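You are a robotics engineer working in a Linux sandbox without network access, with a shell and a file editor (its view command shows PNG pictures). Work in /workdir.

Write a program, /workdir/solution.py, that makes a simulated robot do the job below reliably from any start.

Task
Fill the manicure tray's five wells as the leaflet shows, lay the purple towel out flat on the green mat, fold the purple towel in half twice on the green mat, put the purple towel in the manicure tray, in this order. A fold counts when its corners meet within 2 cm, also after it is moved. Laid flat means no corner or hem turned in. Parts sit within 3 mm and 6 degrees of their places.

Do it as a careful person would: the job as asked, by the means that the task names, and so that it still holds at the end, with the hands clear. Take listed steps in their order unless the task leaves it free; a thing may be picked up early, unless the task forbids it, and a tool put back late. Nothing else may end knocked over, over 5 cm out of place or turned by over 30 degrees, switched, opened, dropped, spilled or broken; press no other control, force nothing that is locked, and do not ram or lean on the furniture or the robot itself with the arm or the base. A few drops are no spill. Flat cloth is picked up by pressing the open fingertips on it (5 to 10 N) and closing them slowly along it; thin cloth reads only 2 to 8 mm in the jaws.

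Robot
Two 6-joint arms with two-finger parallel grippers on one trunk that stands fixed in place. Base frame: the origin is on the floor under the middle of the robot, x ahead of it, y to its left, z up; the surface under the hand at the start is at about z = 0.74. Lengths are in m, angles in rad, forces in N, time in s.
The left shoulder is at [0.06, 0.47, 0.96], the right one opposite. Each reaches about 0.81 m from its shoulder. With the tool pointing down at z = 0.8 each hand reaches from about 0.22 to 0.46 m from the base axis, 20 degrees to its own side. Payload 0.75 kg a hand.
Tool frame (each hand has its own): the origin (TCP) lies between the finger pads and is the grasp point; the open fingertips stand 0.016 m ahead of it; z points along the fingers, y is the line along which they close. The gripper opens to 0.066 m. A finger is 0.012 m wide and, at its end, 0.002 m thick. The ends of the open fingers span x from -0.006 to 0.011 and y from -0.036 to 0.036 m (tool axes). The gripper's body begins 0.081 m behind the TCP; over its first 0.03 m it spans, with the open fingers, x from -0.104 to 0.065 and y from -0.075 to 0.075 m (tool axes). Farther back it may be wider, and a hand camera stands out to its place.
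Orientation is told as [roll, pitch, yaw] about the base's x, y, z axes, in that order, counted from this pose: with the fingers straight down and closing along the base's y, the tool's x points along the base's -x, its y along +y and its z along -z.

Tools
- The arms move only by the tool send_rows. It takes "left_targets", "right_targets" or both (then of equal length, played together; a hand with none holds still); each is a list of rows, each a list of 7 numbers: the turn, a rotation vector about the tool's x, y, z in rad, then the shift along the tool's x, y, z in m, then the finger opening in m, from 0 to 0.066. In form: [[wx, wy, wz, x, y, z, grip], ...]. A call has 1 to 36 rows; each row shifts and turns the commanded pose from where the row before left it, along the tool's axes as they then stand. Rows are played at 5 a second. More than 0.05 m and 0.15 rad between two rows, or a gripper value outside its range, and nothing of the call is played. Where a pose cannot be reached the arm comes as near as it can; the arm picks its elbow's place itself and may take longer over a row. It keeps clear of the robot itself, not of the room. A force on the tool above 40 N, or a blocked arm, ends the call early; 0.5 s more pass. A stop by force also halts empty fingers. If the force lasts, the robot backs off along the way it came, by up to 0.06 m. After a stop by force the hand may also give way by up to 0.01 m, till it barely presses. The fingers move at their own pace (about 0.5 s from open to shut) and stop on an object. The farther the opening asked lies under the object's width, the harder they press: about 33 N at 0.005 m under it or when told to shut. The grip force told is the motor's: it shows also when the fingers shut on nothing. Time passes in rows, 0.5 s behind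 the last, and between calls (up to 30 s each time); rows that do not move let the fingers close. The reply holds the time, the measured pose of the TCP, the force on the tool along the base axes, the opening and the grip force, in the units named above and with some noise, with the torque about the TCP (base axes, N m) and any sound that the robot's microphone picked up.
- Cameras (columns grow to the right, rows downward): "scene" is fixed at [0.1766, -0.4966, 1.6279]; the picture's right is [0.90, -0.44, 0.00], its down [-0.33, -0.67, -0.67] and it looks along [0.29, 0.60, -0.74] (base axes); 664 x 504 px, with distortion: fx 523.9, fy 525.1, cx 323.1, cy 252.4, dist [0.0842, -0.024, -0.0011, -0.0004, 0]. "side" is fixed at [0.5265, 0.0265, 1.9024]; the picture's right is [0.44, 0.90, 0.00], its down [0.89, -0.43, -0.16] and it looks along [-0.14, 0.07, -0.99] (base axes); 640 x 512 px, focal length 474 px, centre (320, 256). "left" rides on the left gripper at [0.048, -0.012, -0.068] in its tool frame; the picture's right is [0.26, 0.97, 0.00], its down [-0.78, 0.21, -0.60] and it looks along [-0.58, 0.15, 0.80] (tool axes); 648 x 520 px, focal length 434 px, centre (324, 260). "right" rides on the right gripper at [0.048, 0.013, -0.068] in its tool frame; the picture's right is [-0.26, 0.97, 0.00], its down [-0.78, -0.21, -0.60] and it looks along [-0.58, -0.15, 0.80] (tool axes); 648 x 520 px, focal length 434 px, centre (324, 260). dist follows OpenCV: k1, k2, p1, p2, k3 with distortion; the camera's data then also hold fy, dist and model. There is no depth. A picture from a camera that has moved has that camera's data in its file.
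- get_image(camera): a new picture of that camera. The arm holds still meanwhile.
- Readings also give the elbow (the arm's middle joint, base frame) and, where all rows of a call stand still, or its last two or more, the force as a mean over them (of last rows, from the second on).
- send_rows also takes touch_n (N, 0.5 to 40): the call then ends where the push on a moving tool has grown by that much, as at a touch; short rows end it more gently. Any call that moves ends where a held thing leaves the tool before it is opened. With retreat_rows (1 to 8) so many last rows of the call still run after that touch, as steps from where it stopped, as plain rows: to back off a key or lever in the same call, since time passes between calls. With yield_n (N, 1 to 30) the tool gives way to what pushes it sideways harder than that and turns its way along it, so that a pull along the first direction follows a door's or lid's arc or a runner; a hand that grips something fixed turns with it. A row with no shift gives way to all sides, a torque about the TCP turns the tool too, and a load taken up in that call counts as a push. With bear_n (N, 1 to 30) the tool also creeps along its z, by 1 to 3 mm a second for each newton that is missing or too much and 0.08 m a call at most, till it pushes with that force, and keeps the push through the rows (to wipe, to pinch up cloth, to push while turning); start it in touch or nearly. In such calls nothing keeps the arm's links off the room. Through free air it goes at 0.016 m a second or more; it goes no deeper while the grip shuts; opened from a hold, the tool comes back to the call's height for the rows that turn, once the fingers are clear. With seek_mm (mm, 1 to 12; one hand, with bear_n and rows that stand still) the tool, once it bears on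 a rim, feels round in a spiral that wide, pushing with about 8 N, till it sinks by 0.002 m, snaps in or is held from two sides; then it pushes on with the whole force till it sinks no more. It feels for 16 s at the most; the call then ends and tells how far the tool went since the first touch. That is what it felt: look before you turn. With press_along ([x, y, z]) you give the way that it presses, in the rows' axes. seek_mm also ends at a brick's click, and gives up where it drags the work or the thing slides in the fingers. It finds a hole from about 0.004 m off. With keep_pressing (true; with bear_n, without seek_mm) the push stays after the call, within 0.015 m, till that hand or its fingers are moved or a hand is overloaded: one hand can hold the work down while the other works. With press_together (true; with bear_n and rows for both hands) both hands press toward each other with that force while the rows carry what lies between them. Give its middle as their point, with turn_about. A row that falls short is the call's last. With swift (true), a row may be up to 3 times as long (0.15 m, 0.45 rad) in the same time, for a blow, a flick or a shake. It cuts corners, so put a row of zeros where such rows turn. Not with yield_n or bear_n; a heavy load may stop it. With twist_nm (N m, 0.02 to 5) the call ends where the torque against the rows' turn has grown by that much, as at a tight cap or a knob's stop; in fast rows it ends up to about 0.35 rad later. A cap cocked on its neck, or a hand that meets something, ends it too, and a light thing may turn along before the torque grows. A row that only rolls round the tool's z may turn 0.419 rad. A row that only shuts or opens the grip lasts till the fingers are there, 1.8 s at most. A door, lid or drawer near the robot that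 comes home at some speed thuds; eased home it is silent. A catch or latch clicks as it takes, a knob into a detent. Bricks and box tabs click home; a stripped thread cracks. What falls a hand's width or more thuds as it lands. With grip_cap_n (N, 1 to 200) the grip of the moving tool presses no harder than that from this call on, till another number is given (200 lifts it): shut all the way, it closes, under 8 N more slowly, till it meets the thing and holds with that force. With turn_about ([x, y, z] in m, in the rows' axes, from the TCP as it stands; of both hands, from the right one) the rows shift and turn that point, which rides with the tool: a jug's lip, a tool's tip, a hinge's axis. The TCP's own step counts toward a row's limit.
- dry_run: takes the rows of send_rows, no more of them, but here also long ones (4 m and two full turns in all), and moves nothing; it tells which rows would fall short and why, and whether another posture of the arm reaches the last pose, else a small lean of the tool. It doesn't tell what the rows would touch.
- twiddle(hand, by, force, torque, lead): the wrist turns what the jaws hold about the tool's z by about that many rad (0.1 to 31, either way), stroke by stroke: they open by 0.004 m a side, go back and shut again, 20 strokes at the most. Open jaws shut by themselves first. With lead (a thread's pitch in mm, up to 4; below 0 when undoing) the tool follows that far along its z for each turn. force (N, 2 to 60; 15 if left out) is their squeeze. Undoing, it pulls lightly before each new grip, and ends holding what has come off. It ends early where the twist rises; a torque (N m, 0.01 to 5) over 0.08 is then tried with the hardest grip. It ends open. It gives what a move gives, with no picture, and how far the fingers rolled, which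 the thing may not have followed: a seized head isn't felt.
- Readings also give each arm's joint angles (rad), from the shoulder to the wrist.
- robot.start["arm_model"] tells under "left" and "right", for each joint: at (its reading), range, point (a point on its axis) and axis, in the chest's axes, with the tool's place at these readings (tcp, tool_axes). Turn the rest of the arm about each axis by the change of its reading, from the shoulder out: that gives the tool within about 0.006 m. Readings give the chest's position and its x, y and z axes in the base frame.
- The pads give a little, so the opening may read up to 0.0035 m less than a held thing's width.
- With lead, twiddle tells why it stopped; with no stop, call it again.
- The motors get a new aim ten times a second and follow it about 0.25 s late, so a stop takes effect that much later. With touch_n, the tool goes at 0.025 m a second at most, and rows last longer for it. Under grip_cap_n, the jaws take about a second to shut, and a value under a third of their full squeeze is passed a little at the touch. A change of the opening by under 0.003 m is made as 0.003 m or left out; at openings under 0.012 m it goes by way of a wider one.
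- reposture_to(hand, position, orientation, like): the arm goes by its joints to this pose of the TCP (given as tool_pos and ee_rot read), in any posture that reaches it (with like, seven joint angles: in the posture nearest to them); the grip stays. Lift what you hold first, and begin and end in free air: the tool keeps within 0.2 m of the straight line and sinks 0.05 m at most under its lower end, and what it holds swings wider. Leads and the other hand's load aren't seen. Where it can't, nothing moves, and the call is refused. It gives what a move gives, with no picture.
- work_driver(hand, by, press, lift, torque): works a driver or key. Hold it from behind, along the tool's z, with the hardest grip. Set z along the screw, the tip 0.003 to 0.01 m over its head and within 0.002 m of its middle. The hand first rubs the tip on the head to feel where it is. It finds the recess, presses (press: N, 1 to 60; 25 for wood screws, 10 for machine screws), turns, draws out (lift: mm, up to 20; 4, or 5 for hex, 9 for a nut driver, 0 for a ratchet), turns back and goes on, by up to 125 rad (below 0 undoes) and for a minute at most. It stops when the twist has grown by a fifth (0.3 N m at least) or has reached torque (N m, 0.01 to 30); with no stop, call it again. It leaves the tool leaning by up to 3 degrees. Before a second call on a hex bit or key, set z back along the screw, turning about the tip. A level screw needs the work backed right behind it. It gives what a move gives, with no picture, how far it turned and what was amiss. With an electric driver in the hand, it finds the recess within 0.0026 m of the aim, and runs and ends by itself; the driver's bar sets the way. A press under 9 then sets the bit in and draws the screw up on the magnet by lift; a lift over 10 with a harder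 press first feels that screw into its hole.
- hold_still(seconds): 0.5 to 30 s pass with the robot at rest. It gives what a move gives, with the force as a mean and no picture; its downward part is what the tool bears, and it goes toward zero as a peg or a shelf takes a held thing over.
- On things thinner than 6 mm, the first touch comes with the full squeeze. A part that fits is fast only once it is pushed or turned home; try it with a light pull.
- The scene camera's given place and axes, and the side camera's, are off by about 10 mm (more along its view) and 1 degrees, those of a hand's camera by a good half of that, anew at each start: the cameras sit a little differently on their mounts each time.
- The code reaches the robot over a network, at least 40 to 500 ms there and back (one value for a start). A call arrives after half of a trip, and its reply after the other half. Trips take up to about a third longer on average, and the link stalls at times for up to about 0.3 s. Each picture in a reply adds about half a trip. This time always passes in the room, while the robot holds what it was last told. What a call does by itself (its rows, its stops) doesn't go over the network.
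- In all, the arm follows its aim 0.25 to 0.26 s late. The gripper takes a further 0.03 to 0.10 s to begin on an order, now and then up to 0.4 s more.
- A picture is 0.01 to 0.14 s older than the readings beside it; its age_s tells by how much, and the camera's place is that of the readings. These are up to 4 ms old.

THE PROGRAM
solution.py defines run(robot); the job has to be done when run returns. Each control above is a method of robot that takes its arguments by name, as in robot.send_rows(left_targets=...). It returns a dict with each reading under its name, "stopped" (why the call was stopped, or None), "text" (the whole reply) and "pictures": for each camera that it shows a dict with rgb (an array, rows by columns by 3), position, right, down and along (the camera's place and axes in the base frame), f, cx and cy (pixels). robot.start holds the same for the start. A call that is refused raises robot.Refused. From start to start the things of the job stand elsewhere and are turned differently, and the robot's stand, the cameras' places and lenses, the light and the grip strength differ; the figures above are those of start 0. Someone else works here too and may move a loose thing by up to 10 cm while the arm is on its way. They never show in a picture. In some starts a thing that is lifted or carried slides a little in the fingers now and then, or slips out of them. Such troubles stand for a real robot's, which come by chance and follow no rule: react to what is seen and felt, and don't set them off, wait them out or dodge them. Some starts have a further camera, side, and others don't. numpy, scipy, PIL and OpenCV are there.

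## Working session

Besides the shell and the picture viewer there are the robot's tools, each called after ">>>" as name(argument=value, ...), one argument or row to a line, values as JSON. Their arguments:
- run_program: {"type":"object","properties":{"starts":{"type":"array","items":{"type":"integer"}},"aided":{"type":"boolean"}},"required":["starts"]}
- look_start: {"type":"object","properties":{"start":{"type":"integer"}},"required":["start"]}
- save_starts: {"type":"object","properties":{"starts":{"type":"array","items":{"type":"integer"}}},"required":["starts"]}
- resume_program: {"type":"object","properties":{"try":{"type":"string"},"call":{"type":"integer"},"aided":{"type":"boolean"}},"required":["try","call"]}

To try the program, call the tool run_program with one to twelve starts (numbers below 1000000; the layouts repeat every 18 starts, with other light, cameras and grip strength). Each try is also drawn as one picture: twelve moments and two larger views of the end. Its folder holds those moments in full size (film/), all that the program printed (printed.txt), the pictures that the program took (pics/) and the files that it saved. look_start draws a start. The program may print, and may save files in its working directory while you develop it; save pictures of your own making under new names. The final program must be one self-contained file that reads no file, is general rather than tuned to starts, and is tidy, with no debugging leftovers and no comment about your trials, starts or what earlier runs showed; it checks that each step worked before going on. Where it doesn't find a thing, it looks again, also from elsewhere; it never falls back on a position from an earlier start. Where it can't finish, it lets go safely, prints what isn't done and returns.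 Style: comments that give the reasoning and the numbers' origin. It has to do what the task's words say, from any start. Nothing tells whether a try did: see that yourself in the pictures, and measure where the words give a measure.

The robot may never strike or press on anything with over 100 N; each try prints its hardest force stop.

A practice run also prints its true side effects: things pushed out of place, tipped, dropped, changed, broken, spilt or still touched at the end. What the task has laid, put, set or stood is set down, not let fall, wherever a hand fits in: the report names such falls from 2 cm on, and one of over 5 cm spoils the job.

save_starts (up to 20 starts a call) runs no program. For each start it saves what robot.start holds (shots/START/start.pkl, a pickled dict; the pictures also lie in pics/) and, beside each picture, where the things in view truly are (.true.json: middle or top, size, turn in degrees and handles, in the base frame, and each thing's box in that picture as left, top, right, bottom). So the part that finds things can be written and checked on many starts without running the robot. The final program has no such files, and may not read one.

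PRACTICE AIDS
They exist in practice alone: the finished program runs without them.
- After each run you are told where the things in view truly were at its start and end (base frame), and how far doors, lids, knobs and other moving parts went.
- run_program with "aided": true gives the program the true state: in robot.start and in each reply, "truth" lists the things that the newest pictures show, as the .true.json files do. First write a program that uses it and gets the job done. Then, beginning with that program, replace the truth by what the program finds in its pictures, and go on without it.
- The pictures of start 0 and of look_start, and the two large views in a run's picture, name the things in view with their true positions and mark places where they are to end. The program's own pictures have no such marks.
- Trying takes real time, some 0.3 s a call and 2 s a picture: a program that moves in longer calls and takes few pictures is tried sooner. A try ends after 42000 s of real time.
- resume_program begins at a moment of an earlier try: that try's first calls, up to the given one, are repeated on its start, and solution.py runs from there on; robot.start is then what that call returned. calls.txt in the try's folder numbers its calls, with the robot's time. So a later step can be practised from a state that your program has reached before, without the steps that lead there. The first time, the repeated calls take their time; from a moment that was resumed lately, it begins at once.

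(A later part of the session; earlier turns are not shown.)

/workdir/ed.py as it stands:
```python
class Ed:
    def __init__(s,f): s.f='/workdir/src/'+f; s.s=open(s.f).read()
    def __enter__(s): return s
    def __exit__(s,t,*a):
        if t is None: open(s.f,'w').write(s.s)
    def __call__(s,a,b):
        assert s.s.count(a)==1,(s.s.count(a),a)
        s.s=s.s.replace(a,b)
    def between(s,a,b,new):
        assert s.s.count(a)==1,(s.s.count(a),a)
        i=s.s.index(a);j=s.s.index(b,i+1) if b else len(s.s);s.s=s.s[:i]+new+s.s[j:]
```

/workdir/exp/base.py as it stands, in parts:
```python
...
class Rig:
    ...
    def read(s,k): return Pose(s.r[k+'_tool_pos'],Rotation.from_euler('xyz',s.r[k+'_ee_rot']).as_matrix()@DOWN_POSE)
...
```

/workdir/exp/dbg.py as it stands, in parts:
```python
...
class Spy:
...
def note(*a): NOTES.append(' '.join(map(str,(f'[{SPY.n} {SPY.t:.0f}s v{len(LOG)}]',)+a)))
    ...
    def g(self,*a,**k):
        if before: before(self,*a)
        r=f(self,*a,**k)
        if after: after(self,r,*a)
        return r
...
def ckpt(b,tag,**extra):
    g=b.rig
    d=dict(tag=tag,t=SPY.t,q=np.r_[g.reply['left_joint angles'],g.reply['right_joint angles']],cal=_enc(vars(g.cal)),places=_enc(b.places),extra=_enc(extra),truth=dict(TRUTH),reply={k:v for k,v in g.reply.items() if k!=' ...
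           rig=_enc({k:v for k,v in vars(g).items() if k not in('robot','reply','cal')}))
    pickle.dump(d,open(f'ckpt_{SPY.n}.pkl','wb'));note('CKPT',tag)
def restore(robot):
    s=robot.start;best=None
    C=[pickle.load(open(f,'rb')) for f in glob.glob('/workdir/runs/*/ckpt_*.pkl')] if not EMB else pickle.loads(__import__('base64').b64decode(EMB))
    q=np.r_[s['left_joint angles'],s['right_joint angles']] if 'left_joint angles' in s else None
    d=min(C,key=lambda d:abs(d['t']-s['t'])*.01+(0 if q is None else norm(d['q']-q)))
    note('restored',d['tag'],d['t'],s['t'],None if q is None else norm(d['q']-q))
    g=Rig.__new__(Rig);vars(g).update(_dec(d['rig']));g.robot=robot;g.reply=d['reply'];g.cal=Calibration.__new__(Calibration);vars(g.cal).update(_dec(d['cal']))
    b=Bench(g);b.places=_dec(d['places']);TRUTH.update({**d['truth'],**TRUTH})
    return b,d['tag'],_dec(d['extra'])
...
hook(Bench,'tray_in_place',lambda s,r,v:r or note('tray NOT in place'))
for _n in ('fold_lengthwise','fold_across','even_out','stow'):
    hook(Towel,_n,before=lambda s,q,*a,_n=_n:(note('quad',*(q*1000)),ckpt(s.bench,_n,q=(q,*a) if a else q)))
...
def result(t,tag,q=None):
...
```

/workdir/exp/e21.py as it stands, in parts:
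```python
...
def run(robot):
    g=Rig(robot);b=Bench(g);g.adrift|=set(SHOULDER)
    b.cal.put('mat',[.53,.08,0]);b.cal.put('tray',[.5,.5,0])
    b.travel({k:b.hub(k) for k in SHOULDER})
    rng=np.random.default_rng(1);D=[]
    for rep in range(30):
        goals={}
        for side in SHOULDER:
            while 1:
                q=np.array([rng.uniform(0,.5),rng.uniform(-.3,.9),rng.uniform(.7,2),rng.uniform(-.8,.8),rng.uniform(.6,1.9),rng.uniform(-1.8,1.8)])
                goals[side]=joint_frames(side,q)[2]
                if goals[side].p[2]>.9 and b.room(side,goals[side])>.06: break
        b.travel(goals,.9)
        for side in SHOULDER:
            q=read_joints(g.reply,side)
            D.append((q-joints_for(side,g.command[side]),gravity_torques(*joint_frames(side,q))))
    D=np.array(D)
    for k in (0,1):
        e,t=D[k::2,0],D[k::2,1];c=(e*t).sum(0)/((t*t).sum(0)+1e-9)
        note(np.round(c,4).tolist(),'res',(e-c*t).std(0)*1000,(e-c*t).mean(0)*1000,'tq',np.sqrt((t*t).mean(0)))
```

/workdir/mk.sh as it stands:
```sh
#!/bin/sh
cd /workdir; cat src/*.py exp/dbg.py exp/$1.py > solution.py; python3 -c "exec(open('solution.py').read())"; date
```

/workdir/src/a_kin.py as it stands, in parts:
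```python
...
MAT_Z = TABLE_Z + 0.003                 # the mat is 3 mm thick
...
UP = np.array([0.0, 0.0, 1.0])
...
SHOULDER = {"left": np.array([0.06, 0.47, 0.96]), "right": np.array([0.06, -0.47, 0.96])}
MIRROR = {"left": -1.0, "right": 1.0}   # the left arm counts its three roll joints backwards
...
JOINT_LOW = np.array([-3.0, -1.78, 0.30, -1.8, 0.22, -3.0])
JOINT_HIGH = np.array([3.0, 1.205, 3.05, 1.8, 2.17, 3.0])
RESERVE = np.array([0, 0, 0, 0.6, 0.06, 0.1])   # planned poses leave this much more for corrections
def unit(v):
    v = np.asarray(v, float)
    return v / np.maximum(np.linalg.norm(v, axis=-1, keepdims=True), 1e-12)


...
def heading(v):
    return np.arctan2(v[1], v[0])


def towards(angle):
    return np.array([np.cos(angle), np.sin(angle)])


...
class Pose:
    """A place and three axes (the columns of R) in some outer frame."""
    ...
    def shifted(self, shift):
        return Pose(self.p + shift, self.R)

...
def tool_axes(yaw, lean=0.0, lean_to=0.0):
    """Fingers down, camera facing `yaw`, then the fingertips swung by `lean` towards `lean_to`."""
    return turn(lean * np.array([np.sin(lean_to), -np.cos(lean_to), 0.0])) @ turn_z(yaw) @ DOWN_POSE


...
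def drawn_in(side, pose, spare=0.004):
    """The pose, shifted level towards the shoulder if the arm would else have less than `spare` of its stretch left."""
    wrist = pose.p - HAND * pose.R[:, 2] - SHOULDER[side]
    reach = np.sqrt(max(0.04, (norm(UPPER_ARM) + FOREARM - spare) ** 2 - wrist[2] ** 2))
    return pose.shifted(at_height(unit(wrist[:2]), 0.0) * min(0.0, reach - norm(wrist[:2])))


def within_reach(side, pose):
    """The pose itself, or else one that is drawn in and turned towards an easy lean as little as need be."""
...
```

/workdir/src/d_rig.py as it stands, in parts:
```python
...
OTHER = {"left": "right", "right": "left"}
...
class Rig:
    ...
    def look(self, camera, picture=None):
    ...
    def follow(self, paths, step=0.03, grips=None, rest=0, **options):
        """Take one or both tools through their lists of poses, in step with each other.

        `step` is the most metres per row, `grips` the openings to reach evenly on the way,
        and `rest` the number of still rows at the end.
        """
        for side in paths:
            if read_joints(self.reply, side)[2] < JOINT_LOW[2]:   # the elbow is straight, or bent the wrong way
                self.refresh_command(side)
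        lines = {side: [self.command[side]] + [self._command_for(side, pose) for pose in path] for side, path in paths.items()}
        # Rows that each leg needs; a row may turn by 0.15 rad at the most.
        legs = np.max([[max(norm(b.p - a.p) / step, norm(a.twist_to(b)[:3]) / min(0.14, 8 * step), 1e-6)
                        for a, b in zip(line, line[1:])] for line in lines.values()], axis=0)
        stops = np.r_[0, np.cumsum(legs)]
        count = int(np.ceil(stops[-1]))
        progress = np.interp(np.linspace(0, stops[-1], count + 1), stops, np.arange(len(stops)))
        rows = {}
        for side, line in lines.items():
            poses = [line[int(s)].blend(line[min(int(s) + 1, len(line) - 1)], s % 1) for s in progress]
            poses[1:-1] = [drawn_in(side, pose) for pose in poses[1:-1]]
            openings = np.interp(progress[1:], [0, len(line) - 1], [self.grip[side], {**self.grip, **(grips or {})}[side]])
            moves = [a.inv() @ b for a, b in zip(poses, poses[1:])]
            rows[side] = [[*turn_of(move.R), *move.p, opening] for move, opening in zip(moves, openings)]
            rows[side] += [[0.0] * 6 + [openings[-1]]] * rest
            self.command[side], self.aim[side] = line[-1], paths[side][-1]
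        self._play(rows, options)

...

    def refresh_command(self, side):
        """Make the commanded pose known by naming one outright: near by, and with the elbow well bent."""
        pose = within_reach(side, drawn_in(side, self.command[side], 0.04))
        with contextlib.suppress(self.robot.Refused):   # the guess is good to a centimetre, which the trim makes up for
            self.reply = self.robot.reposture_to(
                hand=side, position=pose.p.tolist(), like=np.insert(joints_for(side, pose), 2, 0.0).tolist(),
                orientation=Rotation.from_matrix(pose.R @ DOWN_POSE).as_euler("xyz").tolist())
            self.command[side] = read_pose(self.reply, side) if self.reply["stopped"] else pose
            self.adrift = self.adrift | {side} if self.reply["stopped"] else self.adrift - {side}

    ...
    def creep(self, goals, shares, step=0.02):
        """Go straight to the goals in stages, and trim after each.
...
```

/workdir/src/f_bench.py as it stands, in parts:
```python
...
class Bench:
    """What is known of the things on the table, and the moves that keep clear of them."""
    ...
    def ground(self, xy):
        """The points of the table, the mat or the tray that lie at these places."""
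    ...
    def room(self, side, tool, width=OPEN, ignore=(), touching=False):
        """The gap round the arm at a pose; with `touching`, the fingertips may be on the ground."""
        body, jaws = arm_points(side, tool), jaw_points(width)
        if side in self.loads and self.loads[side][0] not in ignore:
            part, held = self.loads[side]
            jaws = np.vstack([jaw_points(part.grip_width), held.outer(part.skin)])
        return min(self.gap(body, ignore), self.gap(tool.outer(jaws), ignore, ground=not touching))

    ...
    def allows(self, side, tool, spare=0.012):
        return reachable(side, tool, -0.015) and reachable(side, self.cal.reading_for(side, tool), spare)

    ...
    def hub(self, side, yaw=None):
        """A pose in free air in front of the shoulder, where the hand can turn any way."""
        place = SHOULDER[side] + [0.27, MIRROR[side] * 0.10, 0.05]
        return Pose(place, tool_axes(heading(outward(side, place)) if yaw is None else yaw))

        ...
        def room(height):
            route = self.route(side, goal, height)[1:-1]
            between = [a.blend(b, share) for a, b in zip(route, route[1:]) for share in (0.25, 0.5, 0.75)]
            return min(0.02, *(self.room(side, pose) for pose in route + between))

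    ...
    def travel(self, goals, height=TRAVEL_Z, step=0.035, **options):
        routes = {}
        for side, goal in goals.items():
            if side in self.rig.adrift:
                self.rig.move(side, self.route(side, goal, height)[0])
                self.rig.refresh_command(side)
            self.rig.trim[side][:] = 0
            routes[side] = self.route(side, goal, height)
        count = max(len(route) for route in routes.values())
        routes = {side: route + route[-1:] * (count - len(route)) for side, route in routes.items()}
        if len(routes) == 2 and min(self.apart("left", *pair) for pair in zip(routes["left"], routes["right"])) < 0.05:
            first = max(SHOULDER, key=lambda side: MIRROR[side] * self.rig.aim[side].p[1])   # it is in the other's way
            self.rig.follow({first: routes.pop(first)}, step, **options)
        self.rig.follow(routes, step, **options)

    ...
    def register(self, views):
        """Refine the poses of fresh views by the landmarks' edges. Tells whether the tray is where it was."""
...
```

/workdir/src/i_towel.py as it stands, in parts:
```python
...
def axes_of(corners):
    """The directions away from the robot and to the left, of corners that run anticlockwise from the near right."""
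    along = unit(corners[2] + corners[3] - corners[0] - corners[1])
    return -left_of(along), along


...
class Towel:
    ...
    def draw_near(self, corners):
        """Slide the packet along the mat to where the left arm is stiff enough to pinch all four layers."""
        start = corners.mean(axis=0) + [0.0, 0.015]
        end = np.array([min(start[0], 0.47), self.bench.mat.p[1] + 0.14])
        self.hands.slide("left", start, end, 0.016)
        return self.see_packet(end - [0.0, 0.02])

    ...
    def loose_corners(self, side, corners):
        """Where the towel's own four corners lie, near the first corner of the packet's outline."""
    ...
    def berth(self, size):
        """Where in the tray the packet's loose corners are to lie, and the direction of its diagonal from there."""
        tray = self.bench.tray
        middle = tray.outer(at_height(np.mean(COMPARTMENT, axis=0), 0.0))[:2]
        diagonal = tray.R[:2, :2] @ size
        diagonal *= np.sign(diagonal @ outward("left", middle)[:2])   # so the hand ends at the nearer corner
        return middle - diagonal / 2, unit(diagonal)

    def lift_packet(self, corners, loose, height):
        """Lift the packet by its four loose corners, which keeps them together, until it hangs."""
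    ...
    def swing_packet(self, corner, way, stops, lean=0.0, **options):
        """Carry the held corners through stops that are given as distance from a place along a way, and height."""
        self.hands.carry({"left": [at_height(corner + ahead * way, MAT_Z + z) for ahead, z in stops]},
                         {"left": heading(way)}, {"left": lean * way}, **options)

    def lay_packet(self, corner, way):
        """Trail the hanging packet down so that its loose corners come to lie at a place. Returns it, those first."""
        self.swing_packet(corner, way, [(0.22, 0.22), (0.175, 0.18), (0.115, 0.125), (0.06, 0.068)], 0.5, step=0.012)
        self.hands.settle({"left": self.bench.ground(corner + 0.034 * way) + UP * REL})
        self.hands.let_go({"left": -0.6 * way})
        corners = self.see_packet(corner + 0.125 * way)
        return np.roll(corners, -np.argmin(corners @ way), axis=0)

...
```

```bash
cd /workdir && cat src/g_filling.py
```

```text
# ======================================================================================
# Step 1: filling the wells
# ======================================================================================

# The grasps that are weighed: from which side of the part the hand comes, and how far it leans
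# from the part's axis. The strong leans reach far wells and stand a fallen part up again; those
# beyond 1 rad only serve to move one as it lies.
BEARINGS = np.arange(24) * np.pi / 12
LEANS = np.array([0.0, 0.2, 0.4, 0.55, 0.7, 0.82, -0.2, -0.4, -0.55, -0.7, -0.82, -0.97, -1.25, -1.57, 1.57, 1.9, 2.2])
PAD = np.array([FINGER_MIDDLE, 0.0, 0.008])   # the point of the tool that goes on the part's axis
APPROACH = 0.065                              # the last stretch to a grasp runs along the fingers
SET_DOWN = 0.004                              # a command this much too deep presses with 2 to 3 N
PART_GRIP = 22                                # N; firm, and yet kind to thin plastic and foam
# Where to aim, try after try, in mm outward from the arm and to its left. A part that misses its
# well is pushed outward by the yielding arm, so the first try is a little on the near side.
AIMS = np.array([(-0.5, 0), (-2, 0), (1, 0), (-0.7, 1.5), (-0.7, -1.5), (-3.3, 0), (-0.5, 0)]) / 1000
SURE = 0.5                                    # credit above which a fit is believed; empty ground gets under 0.4


def grasp_on(part, bearing, lean):
    """A tool pose in the part's frame."""
    R = tool_axes(bearing, lean, bearing)
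    return Pose(UP * (part.grip_z - PAD[2]) - R @ PAD, R)


def fit_held(views, part, tool, holds, looseness):
    """Fit a part in the jaws. It is taken to sit as in the first of the holds, unless another pose fits clearly better."""
    def fit(held, swung, slide, swing):
        x, y, z = tool.R.T
        pivot = tool.R @ (held.p - PAD)
        guess = (tool @ held).nudged(np.r_[swung * y, np.cross(swung * y, pivot)])
        # It slides and swings in the plane of the jaws, and little otherwise.
        modes = [np.r_[0, 0, 0, shift] for shift in (slide * x, 0.001 * y, slide * z)]
        modes += [swing * np.r_[axis, np.cross(axis, pivot)] for axis in (0.4 * x, y, 0.4 * z)]
        if not part.square:   # a turn about its own axis does not show
            modes = [mode - np.r_[guess.R[:, 2] * (mode[:3] @ guess.R[:, 2]), 0, 0, 0] for mode in modes]
        return fit_part(views, part, [guess], modes)

    pose, credit = fit(holds[0], 0.0, 0.0015 * looseness, 0.02 * looseness)
    others = [fit(holds[0], 0.0, 0.004, 0.08)]
    if max(credit, others[0][1]) < 0.75:   # a true fit mostly gets more
        others += [fit(held, swung, 0.003, 0.1) for held in holds for swung in (0, -0.2, 0.2, -0.4, 0.4)]
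    merits = [other_credit - credit - 0.04 - 6 * norm(other.p - pose.p) for other, other_credit in others]
    return others[np.argmax(merits)] if max(merits) > 0 else (pose, credit)


class Filling:
    """Brings the five parts into their wells, by way of the mat where one grasp will not do."""

    def __init__(self, bench):
        self.bench, self.rig = bench, bench.rig
        self.label_known = set()

    def well(self, part):
        return self.bench.tray @ part.well

    def run(self):
        self.find_parts(self.bench.survey(), PARTS)
        waiting = list(PARTS)
        while waiting:
            part = self.next_of(waiting)
            self.seat(part)
            waiting.remove(part)
        self.check()

    def check(self):
        """Look at all the wells until none needs mending, for a hand at work may nudge a neighbour."""
        for _ in range(4):
            if not sum(self.seat(part) for part in PARTS):
                return
        raise Failure("the parts do not stay in their wells")

    def next_of(self, waiting):
        """The next part in the leaflet's order, unless it would bar the hand's way to another one's well."""
        places, ease = self.bench.places, {}
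        for part in waiting:
            self.bench.places = {**places, part: self.well(part)}
            ease[part] = min([max(self.ratings(side, other, self.well(other)).max() for side in SHOULDER)
                              for other in waiting if other is not part], default=np.inf)
            self.bench.places = places
            if ease[part] > 0.5:
                break
        return max(ease, key=ease.get)

    def seat(self, part):
        """Move a part, in as many goes as it takes, until it is seen in its well. Returns how many it took."""
        for goes in range(16):
            try:
                if self.bench.loads:   # still in the hand after a setback: set it down for a new grip
                    self.put(next(iter(self.bench.loads)), part, direct=False)
                if self.seated(part, self.locate(part)):
                    return goes
                self.put(self.pick(part), part)
            except Setback as setback:
                print(f"{part.name}: {setback}")
                self.recover()
        raise Failure(f"the {part.name} could not be put in its well")

    def seated(self, part, pose):
        # A part that is down in its well is held within 1 mm by it; one on the brim stands 14 mm
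        # higher or leans. The bounds lie in between, with room for the error of the fit.
        off = self.well(part).inv() @ pose
        askew = part in self.label_known and abs(heading(off.R[:, 0])) > 0.08   # 6 degrees less the error of reading
        return norm(off.p[:2]) < 0.004 and off.p[2] < 0.006 and off.R[2, 2] > np.cos(0.1) and not askew

    def recover(self):
        for side in SHOULDER:
            if side in self.bench.loads and not self.holds(side):
                part, held = self.bench.loads.pop(side)
                self.bench.places[part] = Pose(self.bench.ground((self.rig.tool(side) @ held).p), np.eye(3))
                self.label_known.discard(part)
            if side in self.bench.loads:
                self.bench.loads[side] = (self.bench.loads[side][0], self.possible_holds(side)[0])
            rise = 0.025 if side in self.bench.loads else max(0.0, TRAVEL_Z - self.rig.aim[side].p[2])
            self.rig.move(side, self.rig.aim[side].shifted(UP * rise), 0.02)
            self.rig.refresh_command(side)
            if side not in self.bench.loads:
                self.rig.set_jaws({side: [OPEN]})

    def put_down(self):
        """Set whatever is still in a hand down on the mat, just as it hangs."""
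        for side, (part, held) in list(self.bench.loads.items()):
            aim, spot = self.rig.aim[side], self.bench.mat.outer([-0.12, -0.18 * MIRROR[side], MAT_Z - TABLE_Z])
            tool = Pose(spot, turn_z(heading(outward(side, spot)) - heading(outward(side, aim.p))) @ aim.R)
            tool = tool.shifted(UP * (MAT_Z - (tool @ held).outer(part.skin)[:, 2].min()))
            self.bench.travel({side: tool.shifted(UP * 0.04)})
            self.rig.move(side, tool, 0.004)
            self.release(side, tool @ held)

    def holds(self, side):
        return self.rig.width(side) > 0.006

    def possible_holds(self, side):
        """The held part's poses in the tool's frame, slid down ever farther, that agree with the jaws' opening."""
        part, held = self.bench.loads[side]
        tips = np.arange(min(held.inner(PAD)[2], part.height) + PAD[2] - TIP, part.height, 0.006)
        misfit = np.abs(part.width_at(tips) - self.rig.width(side))
        return [held.ahead(tips[0] - tip) for tip in tips[misfit < misfit.min() + 0.005]]

    # ---- finding ----

    def find_parts(self, views, parts):
        self.bench.find_heap(views)
        spots = self.bench.ground(Grid(*WORK_AREA, 0.005).xy.reshape(-1, 2))
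        local = self.bench.mat.inner(spots)
        spots = spots[(local[:, 0] > TABLE_FRONT - 0.02) & (local[:, 1] < WALL_Y) & (local[:, 1] > OTHER_KIT[1][1])]
        for part in parts:
            well = self.well(part)
            pose, credit = fit_part(best_views(views, well.outer(part.middle), 4), part, [well], loose_modes(0.001))
            if credit < 0.7:
                pose, credit = max((pose, credit), search_part(views, part, spots), key=lambda fit: fit[1])
            self.bench.places.pop(part, None)
            self.label_known.discard(part)
            if credit > 0.35:
                self.bench.places[part] = pose

    def nearer_arm(self, point):
        return min(SHOULDER, key=lambda side: norm(point - SHOULDER[side]))

    def close_view(self, point, offsets, distance=0.2):
        """A picture of a point from near by, turned from the arm's own direction by one of the offsets."""
        side = self.nearer_arm(point)
        for farther in (0.0, 0.04, 0.09, 0.16):
            for offset in offsets:
                tool = self.bench.viewpoint(side, point, heading(outward(side, point)) + offset, distance + farther,
                                            lean=0.35 * np.cos(offset))
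                if tool:
                    self.make_way(side, tool)
                    self.bench.travel({side: tool}, self.bench.low_height(side, tool), rest=1)
                    return [self.rig.look(side)]
        return []

    def make_way(self, side, tool):
        other = OTHER[side]
        if self.bench.apart(side, tool) < 0.15 or MIRROR[other] * self.rig.aim[other].p[1] > -0.2:
            self.bench.travel({other: self.bench.hub(other)})

    def locate(self, part):
        """The part's pose from close up. If it is not where it was, the whole bench is searched."""
        for search in range(3):
            if search or part not in self.bench.places:
                self.find_parts(self.bench.sweep(), PARTS if search < 2 else [part])
            guess = self.bench.places.get(part)
            if guess is None:
                continue
            middle = guess.outer(UP * part.height / 2)
            views = self.close_view(middle, (0.8, 0.4, 0.0)) + self.close_view(middle, (-0.8, -0.4, 1.4))
            if not self.bench.register(views) and not search:
                continue
            pose, credit = fit_resting(views, part, guess, 0.003)
            cocked = [pose.nudged(np.r_[0.3 * axis, 0, 0.004 * left_of(axis), 0.006]) for axis in circle(6)]
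            tilted, tilted_credit = fit_part(views, part, [pose] + cocked * int(credit < 0.75), loose_modes(0.003, 0.1, 0.15))
            if tilted_credit > credit + 0.15 and tilted.R[2, 2] < np.cos(0.08):
                pose, credit = tilted, tilted_credit
            if credit > SURE:
                if part.label and upright(pose):
                    pose = self.turn_to_label(views, part, pose)
                self.bench.places[part] = pose
                return pose
        raise Setback("it is nowhere to be seen")

    def turn_to_label(self, views, part, pose):
        """The pose with its x axis on the label; looks from more sides until an edge of that shows."""
        middle = pose.outer(UP * part.height / 2)
        angle, doubt = read_label(views, part, pose)
        for offsets in ((2.3, 2.0, 1.7), (-2.3, -2.0, -1.7)):
            if doubt < 0.06:
                break
            views = views + self.close_view(middle, offsets)
            angle, doubt = read_label(views, part, pose)
        if doubt < 0.06 or part not in self.label_known:
            pose = Pose(pose.p, pose.R @ turn_z(angle))
        if doubt < 0.06:
            self.label_known.add(part)
        return pose

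    # ---- planning ----

    def rate(self, side, part, pose, grasp):
        """How good a grasp is with the part at a pose; minus infinity if it cannot be had."""
        tool = pose @ grasp
        before = tool.ahead(-APPROACH)
        if abs(tool.R[2, 1]) > 0.2 or tool.R[2, 2] > -0.5:   # jaws must close level, and come from above
            return -np.inf
        if not all(reachable(side, stop, 0.02) for stop in (tool, before, tool.shifted(UP * 0.08))):
            return -np.inf
        if not self.bench.allows(side, tool):
            return -np.inf
        stops = (tool, tool.ahead(-0.02), tool.shifted(UP * 0.025), before)
        body = self.bench.gap(np.vstack([arm_points(side, stop) for stop in stops[::3]]), [part])
        jaws = self.bench.gap(np.vstack([stop.outer(jaw_points(part.grip_width + 0.01)) for stop in stops]),
                              [part, "tray"], ground=False)
        squeeze = max(0.004 - body, 0.001 - jaws, 0.0)   # the shapes are drawn a few millimetres too large
        if squeeze > 0.005:
            return -np.inf
        q = joints_for(side, tool)
        lean = np.arccos(-tool.R[2, 2].clip(-1, 1))
        return (min(body / 0.02, 1) + 1.5 * min(jaws / 0.012, 1) - 0.6 * lean ** 2 - 0.03 * q[5] ** 2 - 0.1 * q[3] ** 2
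                + 0.3 * reachable(side, tool, 0.045) - 3 * max(0.4 - q[4], 0.0) - 400 * squeeze)

    def ratings(self, side, part, pose):
        """`rate` for all bearings (rows) and leans (columns)."""
        table = np.full((len(BEARINGS), len(LEANS)), -np.inf)
        if norm(pose.p - SHOULDER[side]) < 0.8:
            for i in range(0, len(BEARINGS), len(BEARINGS) // 4 if part.square else 1):
                table[i] = [self.rate(side, part, pose, grasp_on(part, BEARINGS[i], lean)) for lean in LEANS]
        return table

    def stages(self, part):
        """Free spots on the mat, where both arms reach, for setting a part down in between."""
        mat = self.bench.mat
        spots = [at_height(xy, MAT_Z) for xy in Grid((0.34, -0.04), (0.52, 0.21), 0.04).xy.reshape(-1, 2)]
        spots = [spot for spot in spots if np.all(np.abs(mat.inner(spot))[:2] < LANDMARKS["mat"][:2] / 2 - 0.035)]
        spots.sort(key=lambda spot: norm(spot[:2] - [0.38, 0.1])
                   - 4 * min(0.07, self.bench.gap(spot + 0.03 * at_height(circle(8), 1), [part], ground=False)))
        return [Pose(spot, np.eye(3)) for spot in spots[:1] + spots[2:8:5]]

    def plan(self, part, now, direct=True):
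        """Given each arm's ratings of the grasps as things are: (side, index of the grasp, where to put it)."""
        def best_move(tables, pose, there, spins):
            """The best (worth, side, index, goal) with the part turned at `pose` by one of the spins."""
            moves = [(-np.inf,)]
            for side in tables:
                for spin in spins:
                    total = tables[side] + np.roll(there[side], -spin, axis=0)
                    moves.append((total.max(), side, np.unravel_index(total.argmax(), total.shape),
                                  Pose(pose.p, pose.R @ turn_z(BEARINGS[spin]))))
            return max(moves, key=lambda move: move[0])

        count = len(BEARINGS)
        well = self.well(part)
        at_well = {side: self.ratings(side, part, well) for side in SHOULDER}
        easiest = max(table.max() for table in at_well.values())
        if easiest == -np.inf:
            raise Failure(f"no hand gets to the well of the {part.name}")
        alike = range(0, count, count if part.label else count // 4 if part.square else 1)
        best = best_move(now, well, at_well, alike if direct else ())
        for stage in self.stages(part):
            if best[0] > max(table.max() for table in now.values()) + easiest - 1.0:
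                break
            at_stage = {side: self.ratings(side, part, stage) for side in SHOULDER}
            for spin in range(count):
                first = best_move(now, stage, at_stage, [spin])
                onward = best_move({side: np.roll(at_stage[side], -spin, axis=0) for side in SHOULDER},
                                   well, at_well, alike)[0]
                # A stage adds two ratings of 2.8 at best, and the handling counts against it. One
                # from which the well is not to be had yet is still better than none.
                best = max(best, (first[0] + max(onward, -10) - 6.3, *first[1:]), key=lambda move: move[0])
        if best[0] < -50:   # it lies so that it cannot be stood up, and has to be laid another way round first
            for stage in self.stages(part)[:2]:
                at_stage = {side: self.ratings(side, part, stage) for side in SHOULDER}
                for posture in lying_postures(part)[::2]:
                    there = {side: self.ratings(side, part, stage @ posture) for side in SHOULDER}
                    first = best_move(now, stage @ posture, there, range(count))
                    onward = best_move(there, stage, at_stage, range(count))[0]
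                    best = max(best, (first[0] + onward, *first[1:]), key=lambda move: move[0])
        if best[0] == -np.inf:
            raise Setback("no way to take hold of it was found")
        return best[1:]

    def opening_at(self, part, tool):
        """The widest opening that leaves the fingers clear of the neighbours."""
        for opening in np.linspace(OPEN, part.grip_width + 0.008, 7):
            jaws = np.vstack([tool.ahead(-back).outer(jaw_points(opening)) for back in (0, 0.015, 0.03)])
            if self.bench.gap(jaws, [part, "tray"], ground=False) > min(0.008, (opening - part.grip_width) / 2):
                break
        return opening

    # ---- handling ----

    def pick(self, part):
        bench, rig = self.bench, self.rig
        pose = bench.places[part]
        side, (i, j), _ = self.plan(part, {side: self.ratings(side, part, pose) for side in SHOULDER})
        tool = pose @ grasp_on(part, BEARINGS[i], LEANS[j])
        start = tool.ahead(-APPROACH - max(0.0, part.height - part.grip_z - 0.01)).shifted(UP * 0.015)
        self.make_way(side, tool)
        bench.travel({side: start}, bench.low_height(side, start))
        # Someone may have moved the part meanwhile, so look before and after going down round it.
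        rig.creep({side: start.blend(tool, 0.3)}, [1.0])
        self.expect(side, part, pose)
        rig.set_jaws({side: [self.opening_at(part, tool)]})
        rig.creep({side: tool}, [0.45, 0.8, 1.0])
        self.expect(side, part, pose)
        rig.set_jaws({side: [0.0]}, grip_cap_n=PART_GRIP)
        # The jaws centre the part between them and square it up.
        held = rig.tool(side).inv() @ bench.places.pop(part)
        bench.loads[side] = (part, held.shifted([0, -held.outer(UP * part.grip_z)[1], 0]))
        if not self.holds(side):
            raise Setback("the jaws closed on nothing")
        rig.trim[side][5] = max(rig.trim[side][5], 0.0) + 0.008   # friction now works the other way
        rig.move(side, tool.shifted(UP * 0.03), 0.015)
        return side

    def expect(self, side, part, pose):
        seen, support = fit_outline([self.rig.look(side)], part, pose, loose_modes(0.002, 0.03))
        if support < 0.45 or norm(seen.p - pose.p) > 0.006:
            raise Setback("it is no longer where it was")

    def watch_post(self, side, tool, point):
        """Where the other hand sees a held part from, as nearly across the holding hand's view as it can."""
        other = OTHER[side]
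        bearing = heading(outward(other, point))
        for distance in np.arange(0.24, 0.8, 0.04):
            post = self.bench.viewpoint(other, point, bearing, distance, lean=0.4, other=tool)
            if post:
                return post
        return self.bench.hub(other, bearing)

    def measure_hold(self, side, looseness=1.0):
        """See with both hand cameras how the part sits in the jaws. Returns its pose."""
        if not self.holds(side):
            raise Setback("it slipped out of the fingers")
        part, holds = self.bench.loads[side][0], self.possible_holds(side)
        views = [self.rig.look(camera) for camera in SHOULDER]
        if not self.bench.register(views) and norm(self.rig.aim[side].p - self.bench.tray.p) < 0.25:
            self.rig.move(side, self.rig.aim[side].shifted(UP * 0.03))
            self.find_parts(self.bench.sweep(), [other for other in PARTS if other is not part])
            raise Setback("the tray is no longer where it was")
        tool = self.rig.tool(side)
        pose, credit = fit_held(views, part, tool, holds, looseness)
        if credit > 0.4:
            self.bench.loads[side] = (part, tool.inv() @ pose)
        return tool @ self.bench.loads[side][1]

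    def put(self, side, part, direct=True):
        """Carry the held part to its well, or to a stage on the way, and set it down there."""
        bench = self.bench
        held = bench.loads[side][1]
        likeness = np.array([[np.trace(grasp_on(part, bearing, lean).R @ held.R) for lean in LEANS]
                             for bearing in BEARINGS])
        goal = self.plan(part, {side: 1000 * (likeness - likeness.max())}, direct)[2]
        in_tray = bench.tray.inv() @ goal
        in_well = norm(in_tray.p - part.well.p) < 1e-3
        start = self.holding_at(side, goal, 0.09)
        self.make_way(side, start)
        bench.travel({side: start}, bench.low_height(side, start), step=0.025)
        bench.travel({OTHER[side]: self.watch_post(side, self.holding_at(side, goal, 0.035), goal.p + UP * 0.05)})
        if in_well:
            pose = self.insert(side, in_tray)
        else:
            self.rig.creep({side: self.holding_at(side, goal, 0.03)}, [0.6, 1.0])
            self.measure_hold(side)
            self.rig.creep({side: self.holding_at(side, goal, 0.012)}, [1.0])
            self.rig.move(side, self.holding_at(side, goal, -SET_DOWN), 0.004, rest=1)
            pose = self.rig.tool(side) @ bench.loads[side][1]
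        self.release(side, Pose(at_height(pose.p, goal.p[2]), turn_z(heading(pose.R[:, 0])) if upright(goal) else pose.R))

    def holding_at(self, side, goal, height):
        """The tool pose that has the held part this high above a goal."""
        return goal.shifted(UP * height) @ self.bench.loads[side][1].inv()

    def insert(self, side, in_tray):
        """Lower the held part into its well; where it hangs on the brim, rise and aim a little aside."""
        rig = self.rig

        def above(height):
            goal = self.bench.tray @ in_tray
            aside = turn_z(heading(outward(side, goal.p))) @ at_height(aim, 0.0)
            tool = self.holding_at(side, goal.shifted(aside), 0.0)
            if not attainable(side, rig.cal.reading_for(side, tool)) or self.bench.gap(arm_points(side, tool)) < -0.004:
                raise Setback("it has shifted in the fingers")
            return tool.shifted(UP * height)

        for aim in AIMS:
            rig.move(side, above(0.085), 0.015)
            # Stages are long and the last trim is gentle, since a joint that turns back lags anew.
            rig.creep({side: above(0.05)}, [0.55, 1.0])
            self.measure_hold(side)
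            rig.move(side, above(0.032), 0.015)
            rig.retrim(side, 0.6)
            self.measure_hold(side, 0.4)
            rig.move(side, above(0.006), 0.004, rest=1)
            if rig.miss(side)[5] < -0.003:   # a few small circles and twists work it off the chamfer
                ring = [above(0.005).nudged(0.003 * np.array([0, 0, 20 * x * y, x, y, 0])) for x, y in circle(12)]
                rig.follow({side: ring + [above(0.005)]}, 0.002, rest=1)
            rig.move(side, above(-SET_DOWN), 0.004, rest=1)
            if rig.miss(side)[5] > -SET_DOWN - 0.007:
                pose = self.measure_hold(side)
                if norm(self.bench.tray.inner(pose.p) - in_tray.p) < 0.008 and upright(pose):
                    return pose
        raise Setback("it did not go down into its well")

    def release(self, side, pose):
        part, _ = self.bench.loads.pop(side)
        self.bench.places[part] = pose
        tool = self.rig.aim[side]
        self.rig.set_jaws({side: [part.grip_width + 0.004, self.opening_at(part, tool)]})
        self.rig.trim[side][5] += 0.008
        self.rig.move(side, tool.ahead(-APPROACH - max(0.0, part.height - part.grip_z - 0.01)), 0.012)
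        self.rig.move(side, self.rig.aim[side].shifted(UP * 0.03), grips={side: OPEN})
```

```bash
cd /workdir && python3 - <<'E'
from ed import Ed
with Ed('d_rig.py') as r:
    r.between('''    def refresh_command(self, side):''','''        with contextlib''','''    def refresh_command(self, side, spare=0.004):
        """Make the commanded pose known by naming it outright, with that much of the arm's stretch to spare."""
        pose = within_reach(side, drawn_in(side, self.command[side], spare))
''')
    r('''wrong way
                self.refresh_command(side)''','''wrong way
                self.refresh_command(side, 0.04)''')
with Ed('g_filling.py') as r:
    r('''            self.rig.refresh_command(side)
''','''            if side in self.rig.adrift:
                self.rig.refresh_command(side)
''')
s=open('exp/dbg.py').read()
s=s.replace("    b=Bench(g);b.places","    g.adrift|=set(SHOULDER)\n    b=Bench(g);b.places")
s=s.replace("('fold_lengthwise','fold_across','even_out','stow')","('fold_lengthwise','fold_across','draw_near','even_out','stow')")
open('exp/dbg.py','w').write(s)
s=open('exp/e15.py').read().replace("'fold_across','even_out'","'fold_across','draw_near','even_out'");open('exp/e15.py','w').write(s)
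E
cat >> exp/lift.py <<'E'
JOINT_LOW[3]=-1.8;JOINT_HIGH[3]=1.8;RESERVE[3]=.6
def low_views(q,side='left'):
    ax=np.array(axes_of(q));p=b.ground(q[0]+np.array([.01,.01])@ax)+UP*.005;V=[]
    for az in (-30,0,25,50,75,100,130):
      best=None
      for wx in (.3,.4,.55,.7):
        for d in (.13,.15,.18,.22):
          for el in np.radians(np.arange(12,40,2)):
            yaw=heading(ax[0])+np.radians(az);win=unit([-wx,-.1*MIRROR[side],.9]);R=tool_axes(yaw,np.pi/2-el-np.arctan(wx/.9),yaw)
            T=Pose(p-R@(win*d+rig.cal.told_mount[side].p),R)
            if b.allows(side,T,.02) and b.room(side,T)>.012:
                s=np.degrees(el)+100*d
                if best is None or s<best[0]: best=(s,T,wx,d,np.degrees(el))
                break
      if best:
        b.travel({side:best[1].shifted(UP*.04),OTHER[side]:b.hub(OTHER[side])},MAT_Z+.14);rig.creep({side:best[1]},[.6,1.]);V.append(rig.look(side));note('low',az,best[2:],V[-1].idx)
    b.register(V)
    for v in V: v.entry.update(insp=((q[0],towards(heading(ax[0])+.85)),p[2]))
E
cat > queue.txt <<'E'
q=t.draw_near(Q);L=t.loose_corners('left',q);result(t,'slid',q);low_views(q);goal,way=t.berth(np.array(axes_of(q))@(q[2]-q[0]));goal=goal+[.012,.012];t.lift_packet(q,L,.36);t.swing_packet(goal,way,[(.22,.36)],step=.02,rest=3);q=t.lay_packet(goal,way);ckpt(b,'intray',q=q);t.loose_corners('left',q);low_views(q)
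E
grep "CKPT" runs/066_start38/notes.txt | head; cat zoom.py; ./mk.sh e19
```

```text
[273 458s v102] CKPT open_out
[316 548s v112] CKPT open_out
[355 631s v120] CKPT spread
[376 683s v124] CKPT spread
[399 732s v128] CKPT fold_lengthwise
[419 779s v132] CKPT fold_across
[451 838s v136] CKPT even_out
[457 852s v139] CKPT stow
[483 908s v143] CKPT open_out
[525 994s v153] CKPT spread
"""zoom.py cols halfsize_m run idx:corner ... : crops round true corners"""
import sys,os
from dev import *
G={};exec(lib(),G);globals().update({k:v for k,v in G.items() if k[:2]!='__'})
ims=[];lab=[];H=float(sys.argv[2]);S=int(os.environ.get('S',400))
for a in sys.argv[3:]:
    if '_' in a: V=views_of(a.replace('_','_start'),G);r=a;continue
    i,k=map(int,a.split(':'));v=V[i];C=np.array(v.e['truth']['purple towel']['own_corners'])
    c=v.project(C[k:k+1])[0];h=H/v.pixel_size(C[k]);s=S/2/h
    M=np.array([[s,0,S/2-s*c[0]],[0,s,S/2-s*c[1]]]);im=cv2.warpAffine(v.bgr,M,(S,S),flags=cv2.INTER_CUBIC)
    im=(255*(im/255.)**.75).astype(np.uint8)
    for j,q in enumerate(v.project(C)*s+M[:,2]): dots(im,q,(0,255,0),2)
    for pts,col in v.e.get('pts',[]):
        if len(pts)<10: dots(im,v.project(np.array(pts))*s+M[:,2],col,2)
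    ims.append(im);lab.append(f'{r} {i}')
mont(ims,int(sys.argv[1]),'v/m.png',1,lab)
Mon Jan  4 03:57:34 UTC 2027
```

>>> run_program(
  starts=[],
)

```text
refused: 1 to 12 whole numbers below 1000000
```

>>> resume_program(
  try="066_start38",
  call=457,
  aided=true,
)

```text
start 38: the program ran to its end; ended at 854 s after 2 calls; force stops 0; side effects: none; picture: runs/097_start38/film.png
truly, at the start (base frame, m): manicure tray middle [0.6, 0.459, 0.751], turned 2.0 degrees; red polish bottle middle [0.36, 0.207, 0.775], turned -31.0 degrees; remover bottle middle [0.385, 0.361, 0.789], turned 8.0 degrees; cuticle cream jar middle [0.405, 0.465, 0.76], turned -149.0 degrees; pink polish bottle middle [0.385, -0.377, 0.775], turned -110.0 degrees; nail buffer block middle [0.378, -0.27, 0.785], turned 90.0 degrees; purple towel middle [0.584, -0.3, 0.762], its own corners [[0.534, -0.203, 0.743], [0.549, -0.337, 0.742], [0.652, -0.415, 0.743], [0.621, -0.148, 0.747]], 28% lying open; green mat top [0.561, 0.07, 0.743], turned 90.0 degrees; manicure tray top [0.568, 0.458, 0.746], turned 92.0 degrees
truly, at the end (base frame, m): manicure tray middle [0.598, 0.459, 0.751], turned 3.0 degrees; red polish bottle middle [0.704, 0.408, 0.783], turned -88.0 degrees; remover bottle middle [0.697, 0.563, 0.797], turned -88.0 degrees; cuticle cream jar middle [0.702, 0.461, 0.768], turned 80.0 degrees; pink polish bottle middle [0.706, 0.36, 0.783], turned -87.0 degrees; nail buffer block middle [0.699, 0.514, 0.793], turned 2.0 degrees; purple towel middle [0.468, -0.015, 0.755], its own corners [[0.399, -0.11, 0.755], [0.403, -0.116, 0.769], [0.405, -0.1, 0.769], [0.403, -0.108, 0.746]], 26% lying open; green mat top [0.561, 0.07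, 0.743], turned 90.0 degrees; manicure tray top [0.567, 0.458, 0.746], turned 93.0 degrees; white round bead middle [0.556, -0.54, 0.753], turned -90.0 degrees
in g
    r=f(self,*a,**k)
  File "solution.py", line 2543, in draw_near
    start = corners.mean(axis=0) + [0.0, 0.015]
            ^^^^^^^^^^^^
AttributeError: 'tuple' object has no attribute 'mean'

[2 0s v2] end real 2132 cpu 2 MB 182
```

```bash
cd /workdir; cat $(ls -d runs/* | tail -1)/notes.txt | grep -v footprint | cut -c1-200 | head -60
```

```text
[0 0s v0] RESULT VAR q=t.draw_near(Q);L=t.loose_corners('left',q);result(t,'slid',q);low_views(q);goal,way=t.berth(np.array(axes_of(q))@(q[2]-q[0]));goal=goal+[.012,.012];t.lift_packet(q,L,.36);t.swin
[0 0s v0] restored stow 852.5 852.6 0.0010000000000000009
[2 0s v2] quad [[ 0.4 -0.1]
 [ 0.5 -0.1]
 [ 0.5  0.1]
 [ 0.4  0.1]] [[ 0.4 -0.1]
 [ 0.4 -0.1]
 [ 0.4 -0.1]
 [ 0.4 -0.1]
 [ 0.4 -0.1]] [[ 0.4 -0.1]
 [ 0.5 -0.1]
 [ 0.5  0.1]
 [ 0.4  0.1]] [[ 0.4 -0.1]
 [ 0.4 -0.1]
 [ 0.4 -0.1]
 [ 0.4 -0.1]
 [ 0.4 -0.1]] [[ 0.4 -0.1]
 [ 0.5 -0.1]
 [ 0.5  0.1]
 [ 0.4  0.1]] [[ 0.4 -0.1]
 [ 0.4 -0.1]
 [ 0.4 -0.1]
 [ 0.4 -0.1]
 [ 0.4 -0.1]] [[ 0.4 -0.1]
 [ 0.5 -0.1]
 [ 0.5  0.1]
 [ 0.4  0.1]] [[ 0.4 -0.1]
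 [ 0.4 -0.1]
 [ 0.4 -0.1]
 [ 0.4 -0.1]
 [ 0.4 -0.1]] [[ 0.4 -0.1]
 [ 0.5 -0.1]
 [ 0.5  0.1]
 [ 0.4  0.1]] [[ 0.4 -0.1]
 [ 0.4 -0.1]
 [ 0.4 -0.1]
 [ 0.4 -0.1]
 [ 0.4 -0.1]] [[ 0.4 -0.1]
 [ 0.5 -0.1]
 [ 0.5  0.1]
 [ 0.4  0.1]] [[ 0.4 -0.1]
 [ 0.4 -0.1]
 [ 0.4 -0.1]
 [ 0.4 -0.1]
 [ 0.4 -0.1]] [[ 0.4 -0.1]
 [ 0.5 -0.1]
 [ 0.5  0.1]
 [ 0.4  0.1]] [[ 0.4 -0.1]
 [ 0.4 -0.1]
 [ 0.4 -0.1]
 [ 0.4 -0.1]
 [ 0.4 -0.1]] [[ 0.4 -0.1]
 [ 0.5 -0.1]
 [ 0.5  0.1]
 [ 0.4  0.1]] [[ 0.4 -0.1]
 [ 0.4 -0.1]
 [ 0.4 -0.1]
 [ 0.4 -0.1]
 [ 0.4 -0.1]] [[ 0.4 -0.1]
 [ 0.5 -0.1]
```

```bash
cd /workdir && cat > queue.txt <<'E'
q=t.draw_near(Q[0]);L=t.loose_corners('left',q);result(t,'slid',q);low_views(q);goal,way=t.berth(np.array(axes_of(q))@(q[2]-q[0]));goal=goal+[.012,.012];t.lift_packet(q,L,.36);t.swing_packet(goal,way,[(.22,.36)],step=.02,rest=3);q=t.lay_packet(goal,way);ckpt(b,'intray',q=q);low_views(q);t.loose_corners('left',q)
E
```

```text
(no output)
```

>>> resume_program(
  try="066_start38",
  call=457,
  aided=true,
)

```text
start 38: the program ran to its end; ended at 1034 s after 103 calls; force stops 0; side effects: none; picture: runs/098_start38/film.png
truly, at the start (base frame, m): manicure tray middle [0.6, 0.459, 0.751], turned 2.0 degrees; red polish bottle middle [0.36, 0.207, 0.775], turned -31.0 degrees; remover bottle middle [0.385, 0.361, 0.789], turned 8.0 degrees; cuticle cream jar middle [0.405, 0.465, 0.76], turned -149.0 degrees; pink polish bottle middle [0.385, -0.377, 0.775], turned -110.0 degrees; nail buffer block middle [0.378, -0.27, 0.785], turned 90.0 degrees; purple towel middle [0.584, -0.3, 0.762], its own corners [[0.534, -0.203, 0.743], [0.549, -0.337, 0.742], [0.652, -0.415, 0.743], [0.621, -0.148, 0.747]], 28% lying open; green mat top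 [0.561, 0.07, 0.743], turned 90.0 degrees; manicure tray top [0.568, 0.458, 0.746], turned 92.0 degrees
truly, at the end (base frame, m): manicure tray middle [0.598, 0.459, 0.751], turned 3.0 degrees; red polish bottle middle [0.704, 0.408, 0.783], turned -88.0 degrees; remover bottle middle [0.697, 0.563, 0.797], turned -88.0 degrees; cuticle cream jar middle [0.702, 0.461, 0.768], turned 80.0 degrees; pink polish bottle middle [0.706, 0.36, 0.783], turned -87.0 degrees; nail buffer block middle [0.699, 0.514, 0.793], turned 3.0 degrees; purple towel middle [0.575, 0.458, 0.758], its own corners [[0.497, 0.366, 0.76], [0.5, 0.362, 0.77], [0.496, 0.378, 0.771], [0.499, 0.37, 0.749]], 26% lying open; green mat top [0.561, 0.07, 0.743], turned 90.0 degrees; manicure tray top [0.567, 0.458, 0.746], turned 93.0 degrees; purple round bead middle [0.506, -0.59, 0.753], turned -90.0 degrees; white round bead middle [0.556, -0.54, 0.753], turned -90.0 degrees; black round bead middle [0.556, -0.59, 0.753], turned -90.0 degrees; gold flat bead middle [0.606, -0.54, 0.75], turned -90.0 degrees; red round bead middle [0.606, -0.59, 0.753], turned -90.0 degrees
[103 1034s v25] end real 583 cpu 10 MB 246
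```

```bash
cd /workdir; cat $(ls -d runs/* | tail -1)/notes.txt | grep -v footprint | cut -c1-160 | head -50
```

```text
[0 0s v0] RESULT VAR q=t.draw_near(Q[0]);L=t.loose_corners('left',q);result(t,'slid',q);low_views(q);goal,way=t.berth(np.array(axes_of(q))@(q[2]-q[0]));goal=goa
[0 0s v0] restored stow 852.5 852.6 0.0010000000000000009
[2 0s v2] quad [ 398.4 -118.2] [ 546.5 -104.4] [538.9  84.9] [387.8  86. ]
[2 0s v2] CKPT draw_near
[17 878s v4] oblong [146.5 195.6 148.  202.1] gap [-4.4  2.3]
[23 891s v7] corners -3,6,13 3,17,25 4,2,28 -1,-1,30
[23 891s v7] RESULT      measured 18.4
[23 891s v7] RESULT slid A 4,2 B 0,16 B-A 3,1 SPREAD 16 | 1,9,6 -3,7,15 2,1,29 2,17,29 | 146,0 147,195 -1,202 turn 1
[27 899s v8] low -30 (0.7, 0.18, np.float64(20.0)) 7
[31 904s v9] low 0 (0.4, 0.13, np.float64(12.000000000000002)) 8
[35 909s v10] low 25 (0.4, 0.13, np.float64(12.000000000000002)) 9
[39 914s v11] low 50 (0.4, 0.13, np.float64(18.0)) 10
[43 920s v12] low 75 (0.55, 0.13, np.float64(36.0)) 11
[51 932s v12]    down l w65.5 nip[410 112   6] miss[-1  1 -5] 
[52 937s v12]    shut l w9.7 nip[432 131   7] miss[ 1 14 -9] 
[53 939s v12]    up l w9.2 nip[432 147  41] miss[ 1 -1  9] 
[54 941s v12]    w 9.2
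[58 955s v13]    w 9.2
[59 960s v13]    w 9.2
[60 967s v13]    w 9.2
[62 970s v13]    laid l w9.2 nip[528 401  28] miss[ 0 -1  0] 
[63 971s v13]    open l w27.1 nip[528 399  27] miss[0 0 1] 
[69 984s v15] oblong [147.1 194.7 146.3 206.3] gap [-4.1  2.8]
[69 984s v15] RESULT stow A 2,4 B -5,16 B-A 0,2 SPREAD 16 | 1,8,9 0,4,20 3,0,30 -2,16,31 | 147,8 147,202 0,206 turn -5
[69 984s v15] CKPT intray
[73 991s v16] low -30 (0.55, 0.18, np.float64(24.000000000000004)) 15
[77 996s v17] low 0 (0.7, 0.18, np.float64(32.0)) 16
[81 1002s v18] low 25 (0.55, 0.18, np.float64(14.0)) 17
[85 1007s v19] low 50 (0.3, 0.15, np.float64(12.000000000000002)) 18
[89 1012s v20] low 75 (0.3, 0.15, np.float64(12.000000000000002)) 19
[93 1017s v21] low 100 (0.7, 0.18, np.float64(16.0)) 20
[97 1022s v22] low 130 (0.3, 0.13, np.float64(36.0)) 21
[103 1034s v25] corners 0,5,16 -3,15,30 -2,23,15
[103 1034s v25] RESULT      measured 14.9
[103 1034s v25] end real 583 cpu 10 MB 246
```

```bash
cd /workdir && S=400 python3 zoom.py 4 .045 098_38 7:3 8:3 9:3 10:3 15:3 16:3 17:3 18:3 19:3 20:3 21:3 22:3
```

```text
(no output)
```

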